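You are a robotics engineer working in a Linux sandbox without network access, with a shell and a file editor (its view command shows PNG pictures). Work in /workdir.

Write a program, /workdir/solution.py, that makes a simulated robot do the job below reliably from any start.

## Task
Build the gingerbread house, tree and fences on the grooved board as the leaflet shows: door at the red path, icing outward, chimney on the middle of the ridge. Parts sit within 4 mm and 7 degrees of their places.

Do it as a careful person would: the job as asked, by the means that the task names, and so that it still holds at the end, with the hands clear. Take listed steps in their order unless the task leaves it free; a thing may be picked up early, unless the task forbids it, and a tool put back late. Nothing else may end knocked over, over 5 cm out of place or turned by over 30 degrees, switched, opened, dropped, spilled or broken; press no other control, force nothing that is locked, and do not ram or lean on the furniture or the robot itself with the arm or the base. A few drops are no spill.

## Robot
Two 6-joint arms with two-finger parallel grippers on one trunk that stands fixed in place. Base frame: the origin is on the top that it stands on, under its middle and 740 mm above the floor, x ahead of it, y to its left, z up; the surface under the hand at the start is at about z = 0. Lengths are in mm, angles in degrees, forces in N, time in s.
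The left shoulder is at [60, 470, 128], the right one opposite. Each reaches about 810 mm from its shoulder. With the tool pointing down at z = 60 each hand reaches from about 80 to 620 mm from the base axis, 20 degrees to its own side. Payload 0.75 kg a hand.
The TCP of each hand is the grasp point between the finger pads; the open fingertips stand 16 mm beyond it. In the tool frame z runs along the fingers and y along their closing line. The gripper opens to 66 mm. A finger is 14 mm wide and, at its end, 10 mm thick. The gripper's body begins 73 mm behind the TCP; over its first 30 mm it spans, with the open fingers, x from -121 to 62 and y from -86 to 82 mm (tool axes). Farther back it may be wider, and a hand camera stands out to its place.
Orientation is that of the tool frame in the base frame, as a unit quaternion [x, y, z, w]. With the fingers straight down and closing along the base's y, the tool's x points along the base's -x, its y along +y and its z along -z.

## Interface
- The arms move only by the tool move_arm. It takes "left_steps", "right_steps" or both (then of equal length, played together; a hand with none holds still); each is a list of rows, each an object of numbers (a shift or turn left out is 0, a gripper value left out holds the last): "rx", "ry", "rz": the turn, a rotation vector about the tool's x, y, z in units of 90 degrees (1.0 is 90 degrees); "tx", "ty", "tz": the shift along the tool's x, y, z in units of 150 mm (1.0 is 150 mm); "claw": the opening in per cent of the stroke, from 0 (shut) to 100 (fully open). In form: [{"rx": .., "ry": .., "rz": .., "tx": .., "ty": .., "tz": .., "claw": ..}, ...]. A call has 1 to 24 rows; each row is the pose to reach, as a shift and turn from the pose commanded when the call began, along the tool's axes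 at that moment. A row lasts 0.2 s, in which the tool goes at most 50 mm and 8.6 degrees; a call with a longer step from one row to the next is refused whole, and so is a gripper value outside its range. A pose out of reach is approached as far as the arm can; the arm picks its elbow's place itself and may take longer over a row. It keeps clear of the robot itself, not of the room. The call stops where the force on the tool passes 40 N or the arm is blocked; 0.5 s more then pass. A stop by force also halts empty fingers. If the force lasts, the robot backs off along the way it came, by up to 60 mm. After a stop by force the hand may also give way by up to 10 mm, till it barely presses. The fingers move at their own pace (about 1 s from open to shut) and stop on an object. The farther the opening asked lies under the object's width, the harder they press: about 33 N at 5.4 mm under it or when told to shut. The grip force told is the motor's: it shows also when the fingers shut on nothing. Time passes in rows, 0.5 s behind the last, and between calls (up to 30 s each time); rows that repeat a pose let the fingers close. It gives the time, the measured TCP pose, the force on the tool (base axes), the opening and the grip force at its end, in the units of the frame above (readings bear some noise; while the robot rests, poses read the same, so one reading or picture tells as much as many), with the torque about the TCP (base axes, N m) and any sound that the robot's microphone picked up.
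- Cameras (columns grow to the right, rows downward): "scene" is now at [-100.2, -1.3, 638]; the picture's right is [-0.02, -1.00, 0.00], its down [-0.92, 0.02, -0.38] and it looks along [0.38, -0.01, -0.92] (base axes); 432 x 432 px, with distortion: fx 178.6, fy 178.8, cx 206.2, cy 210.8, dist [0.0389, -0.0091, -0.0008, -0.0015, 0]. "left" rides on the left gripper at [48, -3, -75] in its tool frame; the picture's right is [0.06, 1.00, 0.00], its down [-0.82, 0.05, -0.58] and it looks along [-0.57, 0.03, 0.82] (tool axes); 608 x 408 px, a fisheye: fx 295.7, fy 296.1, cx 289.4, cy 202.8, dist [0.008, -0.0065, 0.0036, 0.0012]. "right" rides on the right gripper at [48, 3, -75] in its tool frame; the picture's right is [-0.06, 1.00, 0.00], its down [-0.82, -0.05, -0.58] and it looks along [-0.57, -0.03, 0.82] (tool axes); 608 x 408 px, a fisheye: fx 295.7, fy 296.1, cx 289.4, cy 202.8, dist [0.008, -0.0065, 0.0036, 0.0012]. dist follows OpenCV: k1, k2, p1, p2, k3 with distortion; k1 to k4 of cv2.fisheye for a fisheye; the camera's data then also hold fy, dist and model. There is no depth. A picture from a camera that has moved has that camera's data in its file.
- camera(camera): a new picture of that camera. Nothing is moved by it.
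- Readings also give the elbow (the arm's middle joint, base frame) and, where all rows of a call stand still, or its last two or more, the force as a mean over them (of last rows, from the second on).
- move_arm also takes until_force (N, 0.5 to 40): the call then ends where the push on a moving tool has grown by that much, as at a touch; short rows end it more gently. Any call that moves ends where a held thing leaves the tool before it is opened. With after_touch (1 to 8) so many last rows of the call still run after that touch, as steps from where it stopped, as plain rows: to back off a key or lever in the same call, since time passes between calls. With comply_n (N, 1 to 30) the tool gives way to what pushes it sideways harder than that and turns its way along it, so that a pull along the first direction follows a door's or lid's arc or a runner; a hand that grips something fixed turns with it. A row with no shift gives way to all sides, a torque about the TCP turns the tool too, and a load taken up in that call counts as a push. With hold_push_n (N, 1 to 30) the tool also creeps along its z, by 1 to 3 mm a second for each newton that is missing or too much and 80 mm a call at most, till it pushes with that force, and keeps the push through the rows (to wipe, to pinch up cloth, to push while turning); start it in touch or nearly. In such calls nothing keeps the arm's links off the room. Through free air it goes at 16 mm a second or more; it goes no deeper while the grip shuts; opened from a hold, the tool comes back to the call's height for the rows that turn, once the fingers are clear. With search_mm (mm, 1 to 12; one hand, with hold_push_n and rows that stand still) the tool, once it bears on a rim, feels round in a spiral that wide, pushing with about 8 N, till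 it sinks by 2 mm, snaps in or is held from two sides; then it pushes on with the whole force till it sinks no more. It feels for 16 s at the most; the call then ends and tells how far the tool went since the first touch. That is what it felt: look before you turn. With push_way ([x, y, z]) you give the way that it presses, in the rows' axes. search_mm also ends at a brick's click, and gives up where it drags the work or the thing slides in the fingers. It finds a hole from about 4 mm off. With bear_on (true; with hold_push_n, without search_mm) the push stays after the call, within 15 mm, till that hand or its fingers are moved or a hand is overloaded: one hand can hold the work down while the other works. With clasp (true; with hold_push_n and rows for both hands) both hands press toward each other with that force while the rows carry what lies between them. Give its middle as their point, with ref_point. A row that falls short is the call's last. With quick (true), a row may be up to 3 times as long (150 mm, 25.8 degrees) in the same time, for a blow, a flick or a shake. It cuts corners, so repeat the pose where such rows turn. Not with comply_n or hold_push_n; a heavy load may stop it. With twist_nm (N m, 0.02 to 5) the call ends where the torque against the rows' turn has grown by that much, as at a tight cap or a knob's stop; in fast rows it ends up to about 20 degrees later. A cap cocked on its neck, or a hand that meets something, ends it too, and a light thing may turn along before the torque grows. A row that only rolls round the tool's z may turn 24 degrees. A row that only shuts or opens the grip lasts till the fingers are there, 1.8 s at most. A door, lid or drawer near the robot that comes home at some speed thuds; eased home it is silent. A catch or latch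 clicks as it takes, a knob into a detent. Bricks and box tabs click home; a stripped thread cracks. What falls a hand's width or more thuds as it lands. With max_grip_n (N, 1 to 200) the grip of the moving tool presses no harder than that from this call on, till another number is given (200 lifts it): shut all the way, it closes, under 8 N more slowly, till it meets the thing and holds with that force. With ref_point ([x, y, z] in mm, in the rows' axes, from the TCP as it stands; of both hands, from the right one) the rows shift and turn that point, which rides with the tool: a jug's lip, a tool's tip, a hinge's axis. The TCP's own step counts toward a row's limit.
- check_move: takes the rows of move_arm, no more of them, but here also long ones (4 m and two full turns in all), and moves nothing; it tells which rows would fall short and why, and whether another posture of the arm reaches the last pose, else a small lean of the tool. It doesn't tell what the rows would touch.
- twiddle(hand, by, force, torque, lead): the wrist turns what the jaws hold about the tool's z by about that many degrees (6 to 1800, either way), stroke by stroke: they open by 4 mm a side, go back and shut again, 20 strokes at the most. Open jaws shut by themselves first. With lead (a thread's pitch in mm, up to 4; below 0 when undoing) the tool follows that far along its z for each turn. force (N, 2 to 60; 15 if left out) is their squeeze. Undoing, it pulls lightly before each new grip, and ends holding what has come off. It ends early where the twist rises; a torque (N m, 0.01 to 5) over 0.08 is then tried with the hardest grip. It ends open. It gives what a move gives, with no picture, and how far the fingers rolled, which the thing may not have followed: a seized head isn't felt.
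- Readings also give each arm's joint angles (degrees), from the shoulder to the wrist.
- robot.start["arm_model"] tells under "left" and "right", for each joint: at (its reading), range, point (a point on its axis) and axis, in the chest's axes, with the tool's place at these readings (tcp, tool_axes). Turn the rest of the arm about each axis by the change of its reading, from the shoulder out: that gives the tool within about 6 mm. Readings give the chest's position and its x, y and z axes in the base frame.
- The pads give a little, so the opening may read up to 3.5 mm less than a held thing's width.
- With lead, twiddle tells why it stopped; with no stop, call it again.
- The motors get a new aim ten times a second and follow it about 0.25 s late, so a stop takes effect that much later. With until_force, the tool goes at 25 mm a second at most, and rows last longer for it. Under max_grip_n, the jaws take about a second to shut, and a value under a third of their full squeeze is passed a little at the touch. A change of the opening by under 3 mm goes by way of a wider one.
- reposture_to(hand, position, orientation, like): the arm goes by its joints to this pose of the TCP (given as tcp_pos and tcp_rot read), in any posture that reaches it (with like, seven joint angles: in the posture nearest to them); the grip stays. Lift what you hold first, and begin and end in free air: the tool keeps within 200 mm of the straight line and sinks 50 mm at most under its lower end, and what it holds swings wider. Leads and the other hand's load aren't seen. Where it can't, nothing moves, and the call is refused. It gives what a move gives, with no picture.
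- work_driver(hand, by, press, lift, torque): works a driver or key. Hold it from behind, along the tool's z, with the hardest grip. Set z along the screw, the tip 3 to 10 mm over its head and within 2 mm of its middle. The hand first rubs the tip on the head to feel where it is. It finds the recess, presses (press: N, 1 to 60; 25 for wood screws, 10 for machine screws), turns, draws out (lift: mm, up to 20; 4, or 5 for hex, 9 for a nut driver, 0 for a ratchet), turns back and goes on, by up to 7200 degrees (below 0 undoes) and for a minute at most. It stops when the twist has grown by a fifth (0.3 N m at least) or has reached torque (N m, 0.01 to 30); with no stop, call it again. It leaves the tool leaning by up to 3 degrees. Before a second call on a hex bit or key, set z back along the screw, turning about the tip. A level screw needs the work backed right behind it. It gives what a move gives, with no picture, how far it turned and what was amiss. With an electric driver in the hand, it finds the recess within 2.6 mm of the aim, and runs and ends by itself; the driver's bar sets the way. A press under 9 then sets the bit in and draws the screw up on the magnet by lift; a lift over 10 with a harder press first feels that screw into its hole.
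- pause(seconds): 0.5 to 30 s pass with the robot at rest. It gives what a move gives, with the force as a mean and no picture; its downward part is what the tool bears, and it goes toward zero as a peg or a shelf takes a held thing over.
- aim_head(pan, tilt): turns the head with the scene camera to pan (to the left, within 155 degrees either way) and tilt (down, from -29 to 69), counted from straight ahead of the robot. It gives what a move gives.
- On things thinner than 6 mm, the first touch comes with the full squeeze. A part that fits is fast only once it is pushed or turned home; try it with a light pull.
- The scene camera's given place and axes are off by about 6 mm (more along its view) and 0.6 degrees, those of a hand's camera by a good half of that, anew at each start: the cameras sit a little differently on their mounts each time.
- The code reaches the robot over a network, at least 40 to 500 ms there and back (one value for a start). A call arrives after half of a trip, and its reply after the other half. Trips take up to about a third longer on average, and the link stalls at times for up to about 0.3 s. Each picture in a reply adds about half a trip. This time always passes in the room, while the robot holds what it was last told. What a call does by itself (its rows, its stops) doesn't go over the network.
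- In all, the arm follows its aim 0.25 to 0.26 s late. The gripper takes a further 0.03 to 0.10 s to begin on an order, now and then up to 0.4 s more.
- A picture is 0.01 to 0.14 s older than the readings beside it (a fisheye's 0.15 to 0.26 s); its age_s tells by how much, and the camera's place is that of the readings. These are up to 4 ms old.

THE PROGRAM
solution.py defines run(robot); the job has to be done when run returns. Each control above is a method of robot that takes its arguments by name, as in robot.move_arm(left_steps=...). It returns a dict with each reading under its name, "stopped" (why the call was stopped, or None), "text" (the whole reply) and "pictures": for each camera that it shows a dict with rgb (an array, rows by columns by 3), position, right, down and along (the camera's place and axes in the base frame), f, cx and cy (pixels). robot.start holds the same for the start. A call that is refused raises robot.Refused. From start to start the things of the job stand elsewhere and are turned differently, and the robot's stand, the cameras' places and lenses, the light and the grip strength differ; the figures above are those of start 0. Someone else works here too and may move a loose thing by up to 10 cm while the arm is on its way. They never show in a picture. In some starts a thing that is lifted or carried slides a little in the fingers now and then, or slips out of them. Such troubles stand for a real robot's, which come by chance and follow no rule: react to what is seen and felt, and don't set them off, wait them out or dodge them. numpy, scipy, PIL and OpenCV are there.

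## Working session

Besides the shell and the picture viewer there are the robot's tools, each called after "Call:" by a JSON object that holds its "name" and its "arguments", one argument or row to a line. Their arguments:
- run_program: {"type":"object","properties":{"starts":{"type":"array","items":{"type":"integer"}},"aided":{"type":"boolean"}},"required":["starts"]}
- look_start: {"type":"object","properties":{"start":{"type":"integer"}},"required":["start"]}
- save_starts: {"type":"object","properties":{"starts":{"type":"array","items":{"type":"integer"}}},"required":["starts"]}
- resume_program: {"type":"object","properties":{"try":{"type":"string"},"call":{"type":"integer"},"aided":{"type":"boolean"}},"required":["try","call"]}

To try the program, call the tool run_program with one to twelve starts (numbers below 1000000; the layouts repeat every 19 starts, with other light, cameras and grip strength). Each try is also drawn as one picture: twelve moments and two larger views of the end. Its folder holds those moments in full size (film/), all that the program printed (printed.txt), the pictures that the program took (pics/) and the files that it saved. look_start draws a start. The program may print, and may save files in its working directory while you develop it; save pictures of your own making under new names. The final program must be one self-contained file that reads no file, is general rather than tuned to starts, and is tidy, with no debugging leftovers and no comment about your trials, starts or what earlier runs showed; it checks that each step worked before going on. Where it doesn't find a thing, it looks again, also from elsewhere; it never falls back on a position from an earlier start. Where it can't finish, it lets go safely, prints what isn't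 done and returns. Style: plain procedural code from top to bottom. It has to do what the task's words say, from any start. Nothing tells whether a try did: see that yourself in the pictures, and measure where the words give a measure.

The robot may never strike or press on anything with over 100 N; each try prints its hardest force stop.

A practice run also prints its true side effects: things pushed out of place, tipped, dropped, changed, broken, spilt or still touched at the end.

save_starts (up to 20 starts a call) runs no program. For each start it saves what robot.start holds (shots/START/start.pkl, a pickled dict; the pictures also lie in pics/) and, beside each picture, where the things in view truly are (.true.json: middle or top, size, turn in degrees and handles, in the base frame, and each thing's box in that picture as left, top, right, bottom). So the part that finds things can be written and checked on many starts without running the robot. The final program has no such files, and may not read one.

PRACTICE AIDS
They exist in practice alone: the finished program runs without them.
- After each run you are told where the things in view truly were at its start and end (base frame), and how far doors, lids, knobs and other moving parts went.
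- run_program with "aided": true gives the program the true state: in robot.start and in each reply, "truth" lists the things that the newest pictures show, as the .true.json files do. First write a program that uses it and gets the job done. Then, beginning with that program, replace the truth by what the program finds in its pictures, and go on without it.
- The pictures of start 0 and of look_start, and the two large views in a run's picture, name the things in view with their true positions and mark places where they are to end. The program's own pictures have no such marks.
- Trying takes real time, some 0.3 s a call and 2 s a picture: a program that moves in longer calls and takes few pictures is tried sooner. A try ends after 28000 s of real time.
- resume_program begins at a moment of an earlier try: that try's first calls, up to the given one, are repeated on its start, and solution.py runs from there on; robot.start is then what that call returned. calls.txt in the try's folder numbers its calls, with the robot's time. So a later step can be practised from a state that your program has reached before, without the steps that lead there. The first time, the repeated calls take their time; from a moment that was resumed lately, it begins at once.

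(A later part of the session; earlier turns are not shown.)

```bash
cd /workdir; cat src/e_motion.py src/g_kit.py src/h_looking.py
```

```text
# ---------------------------------------------------------------- moving the soft arms

GIVE = np.array([0, 0.118, 0.102, 0.3, 0.3, 0])  # degrees of sag per N m
FRICTION = np.array([0.09, 0.16, 0.03, 0.17, 0.24, 0.11])  # degrees by which a moving joint trails
SCATTER = np.array([0.13, 0.2, 0.25, 0.13, 0.2, 0.17])  # degrees by which it stops off its aim
ROW_KEYS, ROW_UNITS = ("tx", "ty", "tz", "rx", "ry", "rz"), np.array([150, 150, 150, 90, 90, 90])
STROKE = 66.0
WORLD = {}


def slack(arm, q):
    """How far the commands must lie from the readings to bear the arm, and how much more to move a joint."""
    torques = weight_torques(arm, q)
    return -GIVE * torques, FRICTION + 0.06 * abs(torques)


def take_readings(reply, hands):
    for hand in hands:
        ARMS[hand].update(q=read_joints(ARMS[hand], reply), opening=reply[hand + "_gripper_width"])
        WORLD[hand] = node(true_tool(ARMS[hand]))


def rest_posture(arm):
    return solve(arm, shift(270, arm["side"] * 400, 320) @ DOWN)


def take_control(arm):
    """Moves the hand a little to a stated pose, so that the commanded pose is known."""
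    q = arm["q"] + 2 * unit(rest_posture(arm) - arm["q"])
    T = chain(arm, q)[0]
    take_readings(arm["robot"].reposture_to(hand=arm["hand"], position=T[:3, 3].tolist(), like=np.insert(q, 2, 0).tolist(),
                                            orientation=Rotation.from_matrix(T[:3, :3]).as_quat().tolist()), [arm["hand"]])
    arm["command"] = q


def rows_between(arm, a, b):
    """Joint commands that lead from a to b in steps that a row can take."""
    distance, angle = gap(chain(arm, a)[0], chain(arm, b)[0])
    if distance < 46 and angle < 8:
        return [b]
    return rows_between(arm, a, (a + b) / 2) + rows_between(arm, (a + b) / 2, b)


def send(arm, commands, opening=None):
    """Plays joint commands as rows."""
    steps = [q for a, b in zip([arm["command"], *commands], commands) for q in rows_between(arm, a, b)]
    claw = {} if opening is None else {"claw": float(np.clip(100 * opening / STROKE, 0, 100))}
    arm["shut"] = arm["shut"] if opening is None else opening == 0
    for first in range(0, len(steps), 24):
        back, batch = inv(chain(arm, arm["command"])[0]), steps[first:first + 24]
        rows = [dict(zip(ROW_KEYS, (untwist(back @ chain(arm, q)[0]) / ROW_UNITS).tolist()), **claw) for q in batch]
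        reply = arm["robot"].move_arm(**{arm["hand"] + "_steps": rows})
        take_readings(reply, [arm["hand"]])
        arm["command"] = batch[-1]
        if reply["stopped"] or "out of reach" in reply["text"]:
            arm["command"] = arm["q"] + (0 if reply["stopped"] else slack(arm, arm["q"])[0])
            raise Trouble(f"the {arm['hand']} arm was stopped: {reply['stopped'] or 'out of reach'}")


def set_opening(arm, opening):
    send(arm, [arm["command"]], opening)


def follow(arm, path):
    """Leads the readings along joint angles, one for each row, making up for sag and friction."""
    path = np.vstack([arm["q"], *path])
    ways = np.sign(np.diff(path, axis=0)) * (np.ptp(path, axis=0) > 0.1)
    commands = [q + sag + way * friction for q, way in zip(path[1:], ways) for sag, friction in [slack(arm, q)]]
    send(arm, commands + commands[-1:])


def eased(rows):
    """Shares of a way that would take so many rows at full speed, with a soft start and end."""
    count = int(np.ceil(min(rows + 3, np.sqrt(12 * rows) + (rows > 3) * rows)))
    middles = np.arange(max(count, 2)) + 0.5
    speeds = np.minimum(np.minimum(middles, middles[::-1]), 3)
    return np.cumsum(speeds) / speeds.sum()


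def glide(arm, q):
    """Goes to joint angles on a line in joint space."""
    start, poses = arm["q"], [chain(arm, p)[0] for p in np.linspace(arm["q"], q, 5)]
    rows = max(4 * np.max([np.divide(gap(A, B), (38, 7)) for A, B in zip(poses, poses[1:])]), abs(q - start).max() / 8)
    ends = np.linspace(start, q, 2 + int(rows / 19))
    for a, b in zip(ends, ends[1:]):
        follow(arm, [a + (b - a) * u for u in eased(rows / (len(ends) - 1))])


def reach_for(arm, T):
    q = joints_for(arm, T)
    if leeway(q) < 0:
        raise Trouble(f"a pose is out of the {arm['hand']} arm's reach")
    return q


def slide(arm, T, speed=12):
    """Goes straight to a tool pose, by so many mm a row."""
    start = true_tool(arm)
    way = untwist(inv(start) @ T)
    rows = max(length(way[:3]) / speed, length(way[3:]) / 4)
    follow(arm, [reach_for(arm, start @ twist(way * u)) for u in eased(rows)])


def shoulder_step(arm, q, point, drop):
    """The turn of the shoulder alone that lowers a point of the tool by so much."""
    T, pivots, axes = chain(arm, q)
    return np.eye(6)[1] * drop / -np.radians(cross(axes[1], apply(T, point) - pivots[1])[2])


def step_joints(arm, step):
    """Turns some joints a little, and leaves the others held by their friction."""
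    if leeway(arm["q"] + step) < -1:
        raise Trouble(f"a pose is out of the {arm['hand']} arm's reach")
    (sag, friction), way = slack(arm, arm["q"]), np.sign(step)
    strain = arm["command"] - arm["q"] - sag
    pull = np.where(way == 0, strain.clip(-0.7 * friction, 0.7 * friction),
                    way * (way * strain).clip(friction, friction + 0.5))
    send(arm, [arm["q"] + sag + pull + step * u for u in (0.3, 0.75, 1)])


def aim_error(arm, T, points):
    """How points of the tool must shift for it to be at T, and how the joints shift them; both are weighted.

    An error along the arc on which the shoulder lowers the tool counts less.
    """
    now, pivots, axes = chain(arm, arm["q"] + bend(arm, arm["q"]))
    points = np.vstack([points, (0, 0, -100), (0, 50, -100)])
    at, shares = apply(now, points), np.r_[np.ones(len(points) - 2), 0.15, 0.15][:, None]
    arc = cross(axes[1], at[0] - pivots[1])
    weights = np.array([(1, 0, 0), (0, 1, 0), (*(-arc[:2] / arc[2]).clip(-0.5, 0.5), 0.45)])
    J = np.radians(cross(axes[:, None], at[None] - pivots[:, None])) @ weights * shares
    return ((apply(T, points) - at) @ weights * shares).ravel(), J.reshape(6, -1).T


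def nudge(arm, T, points):
    """A small step toward a tool pose, by those joints alone that bring the points nearer than they scatter."""
    error, J = aim_error(arm, T, points)
    choices = []
    for used in itertools.product((0, 1), repeat=6):
        A = J * used
        step = np.linalg.solve(A.T @ A + 0.5 * np.eye(6), A.T @ error)
        choices.append((((error - A @ step) ** 2).sum() + 0.5 * (step ** 2).sum() + ((A * SCATTER) ** 2).sum() / 2, step))
    step_joints(arm, min(choices[1:], key=lambda choice: choice[0])[1])


def rock(arm):
    """Pushes the tool to and fro by the waist and then the wrist, which frees a part that binds."""
    base = arm["command"]
    send(arm, [base + np.eye(6)[joint] * angle * share for joint, angle in ((0, 1.0), (4, 0.9))
               for share in (1, 1, -1, -1, 0.5, 0)] + [base])


def settle(arm, T, points, tolerance, most=9):
    """Brings points of the tool to where they lie with the tool at T; tells how far off they stay."""
    for tries in range(most, -1, -1):
        error = length(aim_error(arm, T, points)[0].reshape(-1, 3)).max()
        if error < tolerance * (1 if tries > 3 else 1.4) or not tries:
            return error
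        if error > 6:
            slide(arm, T)
        else:
            nudge(arm, T, points)
# ---------------------------------------------------------------- the kit

# How far a pose may be off what is believed, along and about its own axes.
LOOSE_SIGMA = np.array([3, 3, 1.5, 0.4, 0.4, 1.5])
UNCALIBRATED_SIGMA = np.array([15, 15, 15, 5, 5, 7.5])
SEATED_SIGMA = np.array([0.8, 0.4, 0.4, 1.2, 0.3, 0.3])
SETTLING_SIGMA = np.array([1.5, 1.5, 1.5, 2, 1.5, 1.5])
GRIP_SIGMA = np.array([3, 0.6, 3, 1, 4, 0.7])
KNOB_SIGMA = np.array([2, 1, 2, 3, 4, 3])
MEASURED_GRIP_SIGMA = np.array([0.8, 0.6, 0.8, 1, 0.9, 0.7])
HAND_SIGMA = np.array([2, 2, 2, 0.4, 0.4, 0.4])
# Where to start a fit anew if a part may have slid in the fingers, a thing been shoved or a hand strayed.
SLIDES = ((0, 0, 0, 0, 10, 0), (0, 0, 9, 0, 0, 0), (9, 0, 0, 0, 0, 0), (0, 0, 0, 0, 22, 0))
SHOVES = ((11, 0, 0, 0, 0, 0), (0, 11, 0, 0, 0, 0))
STRAYS = ((0, 4, 0, 0, 0, 0), (0, 8, 0, 0, 0, 0))
HOUSE = shift(-40, 25, -14)
ROOF = shift(0, -60.4, 63.5) @ turn(x=SLOPE - 90) @ shift(y=-THICK / 2)
GABLES, WALLS, ROOFS = ("door gable", "window gable"), ("first wall", "second wall"), ("first roof", "second roof")
# How a part goes in: the height over its place at which it is clear of all, the heights at which it has to hit slots,
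# the parts that guide it, the height under which their slots hold it, and how far toward its back it is aimed.
INTO_GROOVE = (34, (14,), (), -np.inf, 0)
INTO_GABLES = (96, (71, 41.5), GABLES, 38, 0.6)
INTO_TREE = (78, (56.2, 31), ("lower tree",), 20, 0)
LAID_ON = (36, (0,), GABLES, -np.inf, 0)
# In the leaflet's order: the model, the rack and the place in it, the place on the board, and what comes on top.
Part = collections.namedtuple("Part", "model rack slot goal cover clear entries guides caught bias")
PARTS = {name: Part(*row) for name, *row in (
    ("door gable", "door gable", "wall rack", (0, 28, -12), HOUSE @ shift(y=-45), WALLS, *INTO_GROOVE),
    ("window gable", "window gable", "wall rack", (0, 84, -12), HOUSE @ turn(z=180) @ shift(y=-45), WALLS, *INTO_GROOVE),
    ("first wall", "wall", "wall rack", (0, -28, -12), HOUSE @ turn(z=-90) @ shift(0, -42, 14), ROOFS, *INTO_GABLES),
    ("second wall", "wall", "wall rack", (0, -84, -12), HOUSE @ turn(z=90) @ shift(0, -42, 14), ROOFS, *INTO_GABLES),
    ("first roof", "roof", "roof rack", (-28, 26, -12), HOUSE @ turn(z=-90) @ ROOF, ("chimney",), *LAID_ON),
    ("second roof", "roof", "roof rack", (-28, 88, -12), HOUSE @ turn(z=90) @ ROOF, ("chimney",), *LAID_ON),
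    ("chimney", "chimney", None, None, HOUSE @ shift(z=129.4), (), *LAID_ON),
    ("lower tree", "lower tree", "roof rack", (-50, -34, -12), shift(93, 35, -14), ("upper tree",), *INTO_GROOVE),
    ("upper tree", "upper tree", "roof rack", (50, -34, -8), shift(93, 35) @ turn(z=90), (), *INTO_TREE),
    ("first fence", "fence", "roof rack", (-50, -84, -12), shift(-100, -76, -14), (), *INTO_GROOVE),
    ("second fence", "fence", "roof rack", (50, -84, -12), shift(20, -76, -14), (), *INTO_GROOVE))}
RACKS = ("roof rack", "wall rack")
SAME_BOTH_WAYS = ("chimney", "upper tree")
# How the things that stand on the table may lie, and the colour by which they are sought.
LOOSE = {
    "board": ([shift(z=20)], "red"),
    "roof rack": ([shift(z=18)], "wood"),
    "wall rack": ([shift(z=18)], "wood"),
    "leaflet": ([np.eye(4)], "plain"),
    "heap": ([np.eye(4)], "cloth"),
    "chimney": ([np.eye(4), shift(z=10.8) @ turn(x=88.8), shift(z=18) @ turn(y=88.8)], "ginger"),
}
# How a dropped plate may come to rest: flat on the table, flat on the board or a rack, or upright.
DROPPED = [shift(z=THICK / 2) @ turn(x=-90), shift(z=19 + THICK / 2) @ turn(x=-90), np.eye(4)]
# Where the fingertips can take a flat plate by two edges: the middle's height, the closing line's turn, the width.
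EDGE_HOLDS = {"door gable": (7.6, 90, 15.3), "window gable": (17.5, 90, 38.5), "wall": (27.9, 90, 55.8),
              "fence": (3, 0, 50), "lower tree": (10, 0, 24), "upper tree": (-2, 0, 24)}


def stances_of(name):
    return LOOSE.get(name, (DROPPED, WORLD[name]["shape"]["prisms"][0]["colour"]))


def goals_of(name):
    return [PARTS[name].goal @ flip for flip in FLIPS[:1 + (name in SAME_BOTH_WAYS)]]
# ---------------------------------------------------------------- looking

SCENE = {}
NOWHERE = shift(z=-5000)
ROUGH, STALE = 12, 1  # the doubt in a thing's place, in mm, if it was seen only from afar, or before a trouble
SIGHTINGS = 6
SEARCH_SPOTS = ((450, -380), (400, 0), (420, 350), (250, -300), (220, 250), (550, -130), (550, 170))
NEAR_SEARCH, WIDE_SEARCH = (8, 4, 2, 1.5), (15, 8, 4, 2, 1.5)  # pixels, in each round of a fit


def family(name):
    """A thing and all that stands on it."""
    return [other for other, n in WORLD.items() if n["shape"] and name in lineage(WORLD, other)]


def company(name, base):
    """A part and the family of the thing that it stands on or goes to."""
    return [name] + [other for other in family(base) if other != name]


def loose_things():
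    return [name for name, n in WORLD.items() if n["parent"] == name + " spot"]


def set_down(name, T, sigma=LOOSE_SIGMA):
    """The nodes that make a thing stand loose at T."""
    spot = shift(*T[:2, 3])
    return {name + " spot": node(spot, sigma=sigma), name: node(inv(spot) @ T, name + " spot", WORLD[name]["shape"])}


def take_view(source):
    """A new picture of the scene's camera or a hand's, in which the arms are masked out."""
    own = ARMS.get(source)
    view = make_view(SCENE["robot"].camera(camera=source)["pictures"][source], (own or SCENE)["tint"])
    if own:
        WORLD[source + " eye"] = node(camera_mount(own), source)
    for arm in ARMS.values():
        if arm is own:
            hide_boxes(view, finger_boxes(arm["opening"]), inv(camera_mount(arm)), 7)
        else:
            hide_boxes(view, arm_boxes(arm, arm["q"], arm["opening"]), inv(placed_at(WORLD, source + " eye")), 5)
    return {source + " eye": view}


def likely_places(name, views):
    """Where a loose thing may stand, going by the colours in one picture; best first."""
    (eye, view), members = *views.items(), family(name)
    if name == "leaflet":
        return [T for T, score in [hunt_leaflet(view, placed_at(WORLD, eye))] if score > 0.17]
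    pieces = [(WORLD[m]["shape"], inv(placed_at(WORLD, name)) @ placed_at(WORLD, m)) for m in members]
    known = solids({**WORLD, **{m: dict(WORLD[m], shape=None) for m in members}})
    found = hunt(view, placed_at(WORLD, eye), pieces, *stances_of(name), known)
    return [T for gain, T in found if gain > max(0.03, found[0][0] / 2)]


def survey(names):
    """Finds things roughly in a picture of the scene's camera; what it does not show to have moved keeps its pose."""
    for arm in ARMS.values():
        go_to_rest(arm)
    views = take_view("scene")
    for name in names:
        places, middle = likely_places(name, views), WORLD[name]["shape"]["box"].mean(0)
        moved = all(length(apply(T, middle) - apply(placed_at(WORLD, name), middle)) > 20 for T in places[:3])
        if places and (moved or doubt(name) == ROUGH):
            WORLD.update(set_down(name, places[0]))
            WORLD[name + " spot"]["doubt"] = ROUGH


def agrees(nodes, tracked, share):
    """Whether that share of the edges was found: of a part that is named first, and of the rest."""
    counts = np.array([(nodes[name]["matched"], nodes[name]["shown"]) for name in tracked])
    return all(group[:, 0].sum() + 8 >= share * group[:, 1].sum() for group in np.split(counts, [tracked[0] in PARTS]))


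def best_fit(views, tracked, guesses, reaches, least, enough=0.8):
    """Fits from the present poses and, till enough of the edges bear a fit out, from each guess at some of them."""
    def matched(nodes):
        return sum(nodes[name]["matched"] for name in tracked)

    for name, n in WORLD.items():
        if name.endswith(" spot"):
            n["T"] = shift(*n["T"][:2, 3]) @ turn(z=heading(n["T"]))
        n["T"] = n.get("home", n["T"])
    best = fit(WORLD, views, tracked, reaches)
    for guess in guesses:
        if agrees(best, tracked, enough) and matched(best) >= least:
            break
        nodes = fit({**WORLD, **guess}, views, tracked, WIDE_SEARCH)
        best = nodes if matched(nodes) > matched(best) + 6 else best
    if not agrees(best, tracked, 0.6) or matched(best) < least:
        raise Unseen(f"the pictures don't show the {tracked[0]} where it should be")
    return best


def jiggled(name, steps):
    """Guesses at a node's pose, each off by one of the steps either way."""
    n = WORLD[name]
    return [{name: dict(n, T=n["T"] @ twist(sign * np.array(step)), sigma=n.get("first_sigma", n["sigma"]))}
            for step in steps for sign in (1, -1)]


def observe(arms, tracked, rivals=()):
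    """Fits things to new pictures of the hands' cameras. The first hand's pose is taken as it is read.

    Rivals are guesses that are as likely as the present poses.
    """
    first = arms[0]
    WORLD[first["hand"]], WORLD[first["other"]]["sigma"] = node(true_tool(first)), HAND_SIGMA
    views = {eye: view for arm in arms for eye, view in take_view(arm["hand"]).items()}
    links = {link for name in tracked for link in lineage(WORLD, name)}
    steps = {first["other"]: STRAYS, "grip": SLIDES, **{thing + " spot": SHOVES for thing in loose_things()}}
    guesses = [guess for link in steps if link in links for guess in jiggled(link, steps[link])]
    WORLD.update(best_fit(views, tracked, rivals or [{}] + guesses, NEAR_SEARCH, 0, np.inf if rivals else 0.8))


def move_to_view(arm, choices):
    """Goes to the first viewpoint that there is a way to; tells whether there was one."""
    for _, _, q in choices[:8]:
        if find_way(arm, q, 15):
            travel(arm, q, STROKE)
            return True
    return False


def aim_camera(arm, name, cost, margin=35):
    other = ARMS[arm["other"]]
    if not move_to_view(arm, viewpoints(arm, WORLD, [name], "eye", surroundings(arm),
                                        arm_boxes(other, other["q"], other["opening"]), cost, 8, margin)):
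        raise Unseen(f"the {arm['hand']} hand finds no place to look at the {name} from")


def refind(arm, name, sigma):
    """Fits a loose thing to a new picture of a hand's camera, searching all of the picture if need be."""
    views = take_view(arm["hand"])

    def guesses():
        yield from (set_down(name, T, sigma) for T in likely_places(name, views)[:5])

    WORLD[arm["hand"]], WORLD[name + " spot"]["sigma"] = node(true_tool(arm)), sigma
    nodes = best_fit(views, family(name), guesses(), WIDE_SEARCH, 25, np.inf if name in PARTS else 0.8)
    nodes[name + " spot"].update(sigma=LOOSE_SIGMA, doubt=0)
    for eye, view in views.items():
        if name in GABLES + WALLS and is_reversed(view, placed_at(nodes, eye), nodes[name]["shape"], placed_at(nodes, name)):
            nodes[name]["T"] = nodes[name]["T"] @ FLIPS[1]
    return nodes


def sight_board(arm):
    """Looks at the board from a new posture and corrects both arms' errors by it."""
    seen = np.array([q for q, _, _ in arm["sightings"]] or [arm["q"] + 1000])

    def cost(postures, stands, cameras):
        novelty = length((postures[:, None] - seen) * (1, 1, 1, 0.7, 1, 0.4)).min(1).clip(None, 150)
        return np.where((stands[:, 1] > 40) & (stands[:, 2] > 200), -novelty / 8 - stands[:, 1] / 12, np.inf)

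    aim_camera(arm, "board", cost, 55)
    nodes = refind(arm, "board", UNCALIBRATED_SIGMA)
    board, spot = placed_at(nodes, "board"), nodes["board spot"]
    to_board = np.kron(np.eye(2), nodes["board"]["T"][:3, :3].T)
    doubt = np.linalg.inv(spot["information"] + 1e-3 * np.eye(6)) + np.diag([0.4] * 3 + [0.1] * 3) ** 2
    arm["sightings"].append((arm["q"], inv(placed_at(nodes, arm["hand"] + " eye")) @ board @ shift(z=-20),
                             np.linalg.cholesky(np.linalg.inv(to_board @ doubt @ to_board.T)).T))
    foot, misfit = adjust(list(ARMS.values()), shift(*board[:2, 3]) @ turn(z=heading(board)))
    WORLD.update(set_down("board", foot @ shift(z=20)), **{hand: node(true_tool(a)) for hand, a in ARMS.items()})
    if misfit > 2.5:
        for a in ARMS.values():
            a.update(sightings=[], errors=np.zeros(18))
        raise Trouble("the board was moved while it was being measured")


def calibrate():
    """Learns from views of the board how far the arms and the scene's camera are off their readings."""
    for arm in ARMS.values():
        while len(arm["sightings"]) < SIGHTINGS:
            sight_board(arm)
        go_to_rest(arm)
    nodes = {**WORLD, "board spot": dict(WORLD["board spot"], sigma=None),
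             "scene eye": dict(WORLD["scene eye"], sigma=3 * HAND_SIGMA)}
    nodes = fit(nodes, take_view("scene"), ["board"], (6, 4, 2, 1.5))
    if agrees(nodes, ["board"], 0.55) and nodes["board"]["matched"] > 25:
        WORLD["scene eye"] = node(nodes["scene eye"]["T"])


def free_arm_near(name):
    place = placed_at(WORLD, name)[:3, 3]
    return min(ARMS.values(), key=lambda arm: length(arm["shoulder"] - place) + 1000 * len(held_by(arm["hand"])))


def look_closely(name, height):
    arm, nearest = free_arm_near(name), 250 if doubt(name) == ROUGH else 0

    def cost(postures, stands, cameras):
        return np.where(stands[:, 2] > nearest, abs(postures - arm["q"]).max(1) / 20 + abs(stands[:, 1] - height) / 5, np.inf)

    if not holder():
        go_to_rest(ARMS[arm["other"]])
    aim_camera(arm, name, cost)
    WORLD.update(refind(arm, name, 2 * LOOSE_SIGMA if arm["sightings"] else UNCALIBRATED_SIGMA))


def find(name):
    """Fits a loose thing from near by: where it is believed to be, or else wherever a search of the table shows it."""
    def places():
        yield placed_at(WORLD, name)
        survey([name])
        yield placed_at(WORLD, name)
        yield from (shift(*spot) @ stances_of(name)[0][0] for spot in SEARCH_SPOTS)

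    for T in places():
        if T[2, 3] > -100:
            known = doubt(name) == STALE
            WORLD.update(set_down(name, T))
            WORLD[name + " spot"]["doubt"] = STALE if known else ROUGH
            try:
                look_closely(name, 58)
                if gap(T, placed_at(WORLD, name))[0] > 40 or name in PARTS:
                    look_closely(name, 78)
                return
            except Unseen:
                WORLD.update(set_down(name, NOWHERE))
    raise Unseen(f"the {name} is nowhere to be seen")
```

```bash
cd /workdir; cat src/f_planning.py
```

```text
# ---------------------------------------------------------------- planning: room, ways and viewpoints

ROOM = np.array([(-150, -610, 0), (600, 700, 900)], float)
LINK_RADIUS, ARM_GAP = 45.0, 9.0
BODY_POINTS = np.vstack([surface_points(prism(rectangle(a[0], b[0], a[1], b[1]), a[2], b[2], "white"), 9)
                         for a, b in BODY])
BODY_CORNERS = np.vstack([corners(box) for box in BODY])
# The camera's mast and the arms' feet, as balls, with the gap that the robot keeps round them.
FIXTURES = np.vstack([np.linspace((0, 0, 20, 55), (0, 0, 0, 55), 3), np.linspace((0, 0, 0, 40), (-225, 0, 660, 40), 90),
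                      *(np.linspace((60, y, -10, 115), (60, y, 128, 83), 8) for y in (470, -470))])
DICE = dict(source=np.random.default_rng(0), spread=0.0)


def whim(count):
    """Random extra costs, so that what is tried after a trouble differs from what has failed."""
    return DICE["spread"] * DICE["source"].random(count)


def held_by(hand):
    return [name for name, n in WORLD.items() if n["shape"] and hand in lineage(WORLD, name)]


@functools.cache
def hand_points(opening):
    return np.vstack([BODY_POINTS, *finger_boxes(opening)])


def arm_cloud(arm, q, opening):
    """An arm as balls: rows of x, y, z and radius."""
    T, pivots, _ = chain(arm, q + bend(arm, q))
    hand = apply(T, hand_points(round(opening)))
    links = np.vstack([np.linspace(pivots[a], pivots[b], 12) for a, b in ((1, 2), (2, 4))])
    return np.vstack([np.c_[hand, np.full(len(hand), 3.0)], np.c_[links, np.full(len(links), LINK_RADIUS)]])


def doubt(name):
    return WORLD[lineage(WORLD, name)[-1]].get("doubt", 0)


def thing_cloud(without=()):
    """The things as balls; what is known only roughly is made larger."""
    return np.vstack([FIXTURES] + [np.insert(apply(placed_at(WORLD, name), n["shape"]["points"]), 3, doubt(name), 1)
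                                   for name, n in WORLD.items() if n["shape"] and name not in without])


def surroundings(arm):
    other = ARMS[arm["other"]]
    balls = arm_cloud(other, other["q"], other["opening"]) + (0, 0, 0, ARM_GAP)
    return np.vstack([thing_cloud(held_by(arm["hand"])), balls])


def hand_room(T, opening, cloud):
    """The gap between a hand at T and the balls of the cloud, the table and the room's bounds."""
    near = cloud[length(cloud[:, :3] - apply(T, (-20, 0, -90))) < 200 + cloud[:, 3]]
    tips = corners(((-6.5, -opening / 2 - 8, 16), (6.5, opening / 2 + 8, 16)))
    outer = apply(T, np.vstack([BODY_CORNERS, tips]))
    return min((hand_distance(apply(inv(T), near[:, :3]), opening) - near[:, 3]).min(initial=65),
               (outer - ROOM[0]).min(), (ROOM[1] - outer).min())


def link_room(pivots, cloud):
    upper = pivots[2] - pivots[1]
    crook = pivots[2] - UPPER_ARM[0] * unit(cross(cross(upper, pivots[4] - pivots[2]), upper))
    gaps = [pivots[4, 2] - LINK_RADIUS, (np.array([crook, pivots[2]]) - ROOM[0]).min() - 25,
            (ROOM[1] - np.array([crook, pivots[2]])).min() - 25]
    for a, b in ((0.35 * pivots[1] + 0.65 * pivots[2], pivots[2]), (pivots[2], pivots[4])):
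        along = ((cloud[:, :3] - a) @ (b - a) / length(b - a) ** 2).clip(0, 1)
        gaps.append((length(cloud[:, :3] - a - along[:, None] * (b - a)) - cloud[:, 3]).min() - LINK_RADIUS)
    return min(gaps)


def arm_room(arm, q, opening, cloud):
    """The gap between the arm, with what it holds, and the cloud."""
    T, pivots, _ = chain(arm, q + bend(arm, q))
    gaps = [hand_room(T, opening, cloud), link_room(pivots, cloud)]
    for name in held_by(arm["hand"]):
        at, box = T @ inv(WORLD[arm["hand"]]["T"]) @ placed_at(WORLD, name), WORLD[name]["shape"]["box"]
        gaps += [(box_distance(box, apply(inv(at), cloud[:, :3])) - cloud[:, 3]).min(), apply(at, corners(box))[:, 2].min()]
    return min(gaps)


def sweep(arm, a, b):
    """About how far any part of the hand or its load goes between two postures."""
    poses = [chain(arm, q)[0] for q in np.linspace(a, b, 3)]
    return sum(np.dot(gap(A, B), (1, 2.2)) for A, B in zip(poses, poses[1:])) + abs(a - b).max()


def detours(arm, start, goal, at_random):
    """Postures that a way may lead through: back from its ends, over its line, toward the shoulder, and anywhere."""
    for end, back in itertools.product((start, goal), (50, 110)):
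        yield joints_for(arm, true_tool(arm, end) @ shift(z=-back))
    for share, rise, pull in itertools.product((0, 0.25, 0.5, 0.75, 1), (0, 30, 70, 120, 180), (0, 70, 160)):
        T = true_tool(arm, start + (goal - start) * share)
        if rise or pull:
            yield joints_for(arm, shift(*pull * unit((arm["shoulder"] - T[:3, 3]) * (1, 1, 0)) + (0, 0, rise)) @ T)
    for share in np.linspace(0, 1, 60 * at_random):
        yield start + (goal - start) * share + DICE["source"].normal(0, 15, 6)


def find_way(arm, goal, margin):
    """Postures that lead to the goal through free air, or None; near the ends the margin may be as small as there."""
    cloud, start, opening = surroundings(arm), arm["q"], arm["opening"]
    ends = [(q, min(arm_room(arm, q, opening, cloud), margin) - 2.5) for q in (start, goal)]

    def spare(q):
        need = min([margin] + [room + 0.15 * sweep(arm, q, end) for end, room in ends])
        return arm_room(arm, q, opening, cloud) - need

    def passable(a, b):
        done, total = 0, sweep(arm, a, b) + 1e-6
        while done < total:
            room = spare(a + (b - a) * done / total)
            if room < 0:
                return False
            done += max(7, 1.5 * room)
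        return True

    if ends[1][1] < -ARM_GAP:
        return None
    if passable(start, goal):
        return [goal]
    postures = [start, goal] + [q for q in detours(arm, start, goal, margin < 15) if leeway(q) > 0 and spare(q) > 0]
    costs = length((np.array(postures)[:, None] - postures) * (1, 1, 1, 0.7, 0.7, 0.3)) + 15
    costs[0, 1], checked = 0, set()
    for _ in range(400):
        before, way = dijkstra(costs, indices=0, return_predecessors=True)[1], [1]
        if before[1] < 0:
            break
        while way[0]:
            way.insert(0, before[way[0]])
        for a, b in zip(way, way[1:]):
            if (a, b) not in checked and not passable(postures[a], postures[b]):
                costs[a, b] = costs[b, a] = 0
                break
            checked.add((a, b))
        else:
            return [postures[i] for i in way[1:]]
    return None


def travel(arm, goal, opening=None):
    """Goes to a posture through free air, with the fingers at their narrower; the other arm makes way if it can."""
    other, margin = ARMS[arm["other"]], 22 if len(arm["sightings"]) > 1 else 50
    if opening and opening < arm["opening"] - 2:
        set_opening(arm, opening)
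    way = find_way(arm, goal, margin) or find_way(arm, goal, margin / 2)
    if not way and not held_by(other["hand"]):
        for q in find_way(other, rest_posture(other), 15) or []:
            glide(other, q)
        way = find_way(arm, goal, margin / 2)
    if not way:
        raise Trouble(f"there is no free way for the {arm['hand']} arm")
    for q in way:
        glide(arm, q)
    if opening and opening > arm["opening"] + 2:
        set_opening(arm, opening)


def go_to_rest(arm):
    if abs(arm["q"] - rest_posture(arm)).max() > 8:
        travel(arm, rest_posture(arm))


def arm_boxes(arm, q, opening):
    """The corners of boxes that enclose an arm, in the base frame."""
    T, pivots, _ = chain(arm, q + bend(arm, q))
    boxes = [apply(T, box) for box in finger_boxes(opening) + [corners(box) for box in BODY]]
    balls = np.vstack([np.linspace(pivots[a], pivots[b], 7) for a, b in ((1, 2), (2, 4))])
    return boxes + [ball + corners(((-36,) * 3, (36,) * 3)) for ball in balls]


# Camera poses around a point: turn, height, distance, roll, and how far the point lies off the picture's middle.
STANDS = np.array(list(itertools.product(range(0, 360, 15), (22, 34, 46, 60, 78, 100), (190, 235, 290, 360),
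                                         (-80, -40, 0, 40, 80), (8, 22))), float)
STAND_POSES = np.array([turn(z=a) @ turn(y=-b) @ shift(x=d) @ turn(y=-90) @ turn(z=-90 + r) @ turn(x=-off)
                        for a, b, d, r, off in STANDS])


def blank_view(arm, camera, opening, boxes):
    """What would be hidden in a picture from that place."""
    view = dict(pic=arm["lens"], range=lens_range(arm["lens"]))
    hide_boxes(view, finger_boxes(opening), inv(camera_mount(arm)), 7)
    hide_boxes(view, boxes, inv(camera), 5)
    return view


def viewpoints(arm, nodes, tracked, other, cloud, boxes, cost, count, margin=35):
    """Postures, best first, from which the arm's camera would see the tracked things, each with the error left.

    cost(postures, stands, cameras) ranks the places; of each direction the best free one is tried.
    """
    name = tracked[0]
    cameras = shift(*apply(placed_at(nodes, name), nodes[name]["shape"]["box"].mean(0))) @ STAND_POSES
    postures = solve(arm, cameras @ inv(camera_mount(arm))) - arm["errors"][:6]
    costs = np.where(leeway(postures) > 4, cost(postures, STANDS, cameras) + 4 * whim(len(STANDS)), np.inf)
    found, tries = {}, collections.Counter()
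    for i in np.argsort(costs)[:np.isfinite(costs).sum()]:
        direction, spot = tuple(STANDS[i, :2]), tuple(STANDS[i, :3])
        tries[spot] += 1
        wanted = len(found) < count and direction not in found and tries[spot] < 5
        if wanted and arm_room(arm, postures[i], STROKE, cloud) > margin:
            scene = dict(nodes, eye=node(cameras[i], sigma=None if other == "eye" else HAND_SIGMA))
            error = foreseen_error(scene, blank_view(arm, cameras[i], STROKE, boxes), "eye", tracked, other)
            found[direction] = (error, costs[i], postures[i])
    return sorted(found.values(), key=lambda item: item[0] + 0.08 * item[1])


# ---------------------------------------------------------------- planning: grasps and hand-overs
# A grasp is the tool's pose in the part's frame, the width that it closes on, and a cost.

PAD = np.array(list(itertools.product((-5, 0, 5), (0,), (14, 8, 2.5, -4))), float)
FLIPS = (np.eye(4), turn(z=180))
PLAY, LEAST_PLAY, DRAW_BACK = 19.0, 8.0, 38.0


def edge_grasps(shape):
    """Grasps over a plate's edge, leaning in the plate's plane; the best ones hold on if the plate slides down."""
    slab, grasps, depths = shape["prisms"][0], [], np.arange(-110, 60, 2.0)
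    middle = shape["points"][:, 2].mean()
    for tilt, across in itertools.product((0, 10, -10, 20, -20, 30, -30, 45, -45, 60, -60, 75, -75, 90, -90, 120, -120),
                                          range(-70, 71, 10)):
        line = shift(z=middle) @ turn(y=tilt) @ DOWN @ shift(x=across)
        pads = apply(line, PAD + np.outer(depths, (0, 0, 1))[:, None]).reshape(-1, 3)[:, [0, 2]]
        cover, *later = (inside_outline(slab, pads + (0, slip)).reshape(len(depths), -1).mean(1) for slip in (0, 10, 18))
        first = np.argmax(cover > 0.7)
        for k in (first, first + 3, first + 7, first + 11):
            if k < len(depths) and cover[k] > 0.7:
                T = line @ shift(z=depths[k])
                cost = 2 * (1 - cover[k]) + abs(apply(T, (0, 0, 8))[0]) / 40 + 2 * sum((1 - c[k]) ** 2 for c in later)
                grasps += [dict(T=T @ flip, width=THICK, cost=cost) for flip in FLIPS]
    return grasps


def knob_grasps():
    """Grasps of a roof's knob with the fingertips; the hand's camera should face the icing."""
    knob = shift(0, -THICK / 2 - KNOB_HEIGHT / 2 - 3.5, KNOB_AT)
    return [dict(T=knob @ turn(y=roll) @ turn(x=lean) @ turn(z=90) @ DOWN @ FLIPS[flip] @ shift(z=-8),
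                 width=2 * KNOB_RADIUS, cost=flip + ((lean - 30) / 25) ** 2 + (roll / 35) ** 2)
            for lean in (20, 25, 30, 35, 45, 60, 75, 90) for roll in (0, 15, -15, 30, -30, 45, -45) for flip in (0, 1)]


def block_grasps():
    """Grasps of the chimney, across its depth or its width."""
    return [dict(T=shift(z=height) @ turn(z=side) @ turn(y=tilt) @ DOWN @ flip @ shift(z=-back), width=width,
                 cost=side / 300 + back / 15 + abs(height - 38) / 20)
            for side, width in ((0, 23.6), (90, 38.0)) for tilt in range(-100, 101, 10) for flip in FLIPS
            for height in (24, 32, 38) for back in (2, 7, 10, 12)]


def flat_grasps(height, angle, width):
    """Grasps of a plate that lies on either face, with the fingertips just over what it lies on."""
    return [dict(T=side @ shift(0, THICK / 2 - spare, height) @ turn(x=-90) @ turn(z=90 + angle) @ flip @ turn(y=tilt)
                 @ shift(z=-FINGER_Z[-1]), width=width, cost=spare + abs(tilt) / 10, least=0.5)
            for side in FLIPS for flip in FLIPS for spare in (1, 2, 3, 4) for tilt in (0, 15, -15)]


@functools.cache
def make_grasps(name, lying):
    grasps = block_grasps() if name == "chimney" else edge_grasps(MODELS[name])
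    if name == "roof":
        return knob_grasps() + [dict(grasp, cost=grasp["cost"] + 5) for grasp in grasps]
    return grasps + (flat_grasps(*EDGE_HOLDS[name]) if lying and name in EDGE_HOLDS else [])


def draw_back(name, T):
    """How far a hand at T, in a part's frame, must draw back for its fingertips to be clear of the part."""
    P = apply(inv(T), WORLD[name]["shape"]["points"])
    return max(DRAW_BACK, FINGER_Z[-1] + 8 - P[abs(P[:, 0]) < 8, 2].min(initial=0))


def grasp_room(T, opening, cloud, need=2.5):
    """The room round a hand at T and drawn back from there; a thinned cloud rules most places out."""
    room = hand_room(T, opening, cloud[::11])
    for back in (0, DRAW_BACK):
        room = min(room, hand_room(T @ shift(z=-back), opening, cloud)) if room > need else room
    return room


def station(name, grasps, T, lift, play):
    """A place where a part is taken or left, with what each grasp costs each arm there in reach."""
    tools, own = T @ np.array([grasp["T"] for grasp in grasps]), apply(T, WORLD[name]["shape"]["points"])
    cloud = np.vstack([thing_cloud([name]), np.c_[own, np.zeros(len(own))]])
    reach, least = {}, np.array([grasp.get("least", 3) for grasp in grasps])
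    for hand, arm in ARMS.items():
        spare = np.min([leeway(solve(arm, U) - arm["errors"][:6])
                        for U in (tools, tools @ shift(z=-DRAW_BACK), shift(z=lift) @ tools)], 0)
        reach[hand] = np.where(spare > least, 2 * np.exp(-spare.clip(0) / 5) + 1.5 * (1 + tools[:, 2, 2]), np.inf)
    return dict(tools=tools, openings=[grasp["width"] + play for grasp in grasps], cloud=cloud, reach=reach, least=least,
                near=cloud[length(cloud[:, :3] - T[:3, 3]) < 330])


def crowding(place, hand, i):
    """What a grasp costs at a station for lack of room."""
    arm, T, need = ARMS[hand], place["tools"][i], 0.8 * place["least"][i]
    room = grasp_room(T, place["openings"][i], place["near"], need)
    pivots = (chain(arm, solve(arm, T @ shift(z=-back)))[1] for back in (0, DRAW_BACK))
    if room < need or any(link_room(points, place["cloud"][::3]) < 10 for points in pivots):
        return np.inf
    return 3 * np.exp(-room / 4)


def cheapest(hand, costs, places, most):
    """The (cost, number) of the best grasps that suit an arm at all these stations."""
    costs, found = costs + sum(place["reach"][hand] for place in places), []
    for i in np.argsort(costs)[:np.isfinite(costs).sum()]:
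        cost, limit = costs[i], found[-1][0] if len(found) == most else np.inf
        for place in places:
            cost += crowding(place, hand, i) if cost < limit else 0
        if cost < limit:
            found = sorted(found + [(cost, i)])[:most]
    return found


MEETINGS = np.array([shift(x, y, z) @ turn(z=yaw) @ turn(x=lean) @ turn(y=tilt)
                     for x, y, z in itertools.product((230, 310), (-90, 0, 90), (260, 330))
                     for yaw in range(0, 360, 30) for lean in (0, 40, -40) for tilt in range(-90, 91, 15)])


def hands_apart(fixed, moving, back=0):
    """The gap between two hands at the same part, one of them drawn back by so much."""
    points = apply(inv(fixed["T"]) @ moving["T"] @ shift(z=-back), hand_points(round(moving["width"] + PLAY))[::3])
    return min(hand_distance(points, fixed["width"] + play).min() for play in (0, PLAY))


def can_pass(name, given, taken, least):
    """Whether each of two hands can come to a part and leave it while the other holds it."""
    return all(hands_apart(fixed, moving, share * draw_back(name, moving["T"])) > least
               for share in (1, 0.5, 1.4) for fixed, moving in ((given, taken), (taken, given)))


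def meeting(name, giver, given, taker, taken):
    """A pose of the part in the air at which one hand can take it from the other, or None."""
    box = WORLD[name]["shape"]["box"]
    poses, cloud = MEETINGS @ shift(*-box.mean(0)), thing_cloud([name])[::3]
    tools = [poses @ grasp["T"] @ shift(z=-back) for grasp in (given, taken)
             for back in (0, draw_back(name, grasp["T"]) + 8)]
    postures = [solve(arm, T) - arm["errors"][:6] for arm, T in zip((giver, giver, taker, taker), tools)]
    spare = np.min([leeway(q) for q in postures], 0)
    scores = np.where(spare > 5, spare.clip(None, 18) + 15 * poses[:, 2, 2] + 8 * whim(len(poses)), -np.inf)
    for i in np.argsort(-scores)[:min(40, np.isfinite(scores).sum())]:
        pivots = chain(taker, postures[2][i])[1]
        if (all(hand_room(T[i], STROKE, cloud) > 35 for T in tools)
                and (box_distance(box, apply(inv(poses[i]), cloud[:, :3])) - cloud[:, 3]).min() > 35
                and link_room(chain(giver, postures[0][i])[1], cloud) > 30
                and link_room(pivots, np.vstack([cloud, arm_cloud(giver, postures[0][i], STROKE)])) > 30):
            return poses[i]
    return None


def plan_relay(name, grasps, givers, takers, least):
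    """The best hand-over from one of the givers to one of the takers, each a (cost, hand, grasp's number, goal)."""
    knuckles = np.array([apply(grasp["T"], (0, 0, -35)) for grasp in grasps])
    pairs = [(0.3 * a[0] + b[0], length(knuckles[a[2]] - knuckles[b[2]]), a, b)
             for a in givers for b in takers if a[1] != b[1]]
    rated = [(cost + 2 + 6 * np.exp(-apart / 10), a, b)
             for cost, _, a, b in sorted(pairs, key=lambda pair: pair[0] - min(pair[1], 110) / 15)[:1000]
             for apart in [hands_apart(grasps[a[2]], grasps[b[2]])] if apart > least]
    roomy = ((cost, a, b) for cost, a, b in sorted(rated) if can_pass(name, grasps[a[2]], grasps[b[2]], least))
    for cost, (_, giver, i, _), (_, taker, j, _) in itertools.islice(roomy, 15):
        place = meeting(name, ARMS[giver], grasps[i], ARMS[taker], grasps[j])
        if place is not None:
            return [dict(cost=cost, hand=giver, grasp=grasps[i], taken=grasps[j], meeting=place)]
    return []


def free_spots(name, stances):
    """Poses in which a part could be left on the table, those with more room round them first."""
    cloud, middle = thing_cloud([name]), WORLD[name]["shape"]["box"].mean(0)
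    spots = np.array(list(itertools.product(range(170, 500, 50), range(-500, 501, 50))))
    rooms = np.array([(length(cloud[:, :2] - spot) - cloud[:, 3]).min() for spot in spots])
    for i in np.argsort(20 * whim(len(spots)) - rooms):
        for stance, angle in itertools.product(stances if rooms[i] > 55 else (), range(0, 360, 45)):
            yield shift(*spots[i]) @ turn(z=angle) @ shift(*-apply(stance, middle)[:2]) @ stance


def plan_stopover(name, grasps, hand, costs, targets):
    """A pose on the table in which a part held by the last grasp can be left, to be taken anew for its place."""
    for T in free_spots(name, LOOSE[name][0]):
        if cheapest(hand, np.zeros(1), [station(name, grasps[-1:], T, 30, PLAY)], 1):
            stop = station(name, grasps, T, 30, PLAY)
            if any(cheapest(taker, costs, [target, stop], 1) for taker in HANDS for _, target in targets):
                return [dict(cost=0, hand=hand, grasp=grasps[-1], stopover=T)]
    return []


def plan_carry(name, grasps, goals, lift, holding=None):
    """The hand and grasp that bring a part on: to a goal, or else to a meeting with the other hand or a stopover.

    `holding` is the hand and the grasp that hold it already, if any.
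    """
    grasps = grasps + ([holding[1]] if holding else [])
    costs, least = np.array([grasp["cost"] for grasp in grasps]) + whim(len(grasps)), 6 if holding else 11
    sources = [] if holding else [station(name, grasps, placed_at(WORLD, name), 30, PLAY)]
    firsts = {holding[0]: np.r_[np.full(len(grasps) - 1, np.inf), 0]} if holding else dict.fromkeys(HANDS, costs)
    targets = list(enumerate(station(name, grasps, goal, lift, LEAST_PLAY) for goal in goals))
    plans = [dict(cost=cost, hand=hand, grasp=grasps[i], goal=k) for hand, first in firsts.items()
             for k, target in targets for cost, i in cheapest(hand, first, [target] + sources, 1)]

    def wanting():
        return not plans or not holding and min(plan["cost"] for plan in plans) > 6

    if wanting():
        givers = [(cost, hand, i, None) for hand, first in firsts.items() for cost, i in cheapest(hand, first, sources, 400)]
        takers = [(cost, hand, j, k) for hand in HANDS for k, target in targets
                  for cost, j in cheapest(hand, costs, [target], 50)]
        plans += plan_relay(name, grasps, givers, takers, least)
        if takers and wanting():  # taken by its side first, a part leaves its top free for the last grasp
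            sideways = [(costs[j] + 2.5, hand, j, None) for hand in HANDS for j, grasp in enumerate(grasps)
                        if grasp["T"][2, 2] > -0.1]
            plans += plan_relay(name, grasps, sorted(givers)[:20], sideways, least)
        if takers and not plans and name in LOOSE:
            picks = [dict(cost=cost, hand=hand, grasp=grasps[i]) for cost, hand, i, _ in givers]
            plans = plan_stopover(name, grasps, holding[0], costs, targets) if holding else picks
    if not plans:
        raise Trouble(f"no grasp brings the {name} to its place")
    return min(plans, key=lambda plan: plan["cost"])
```

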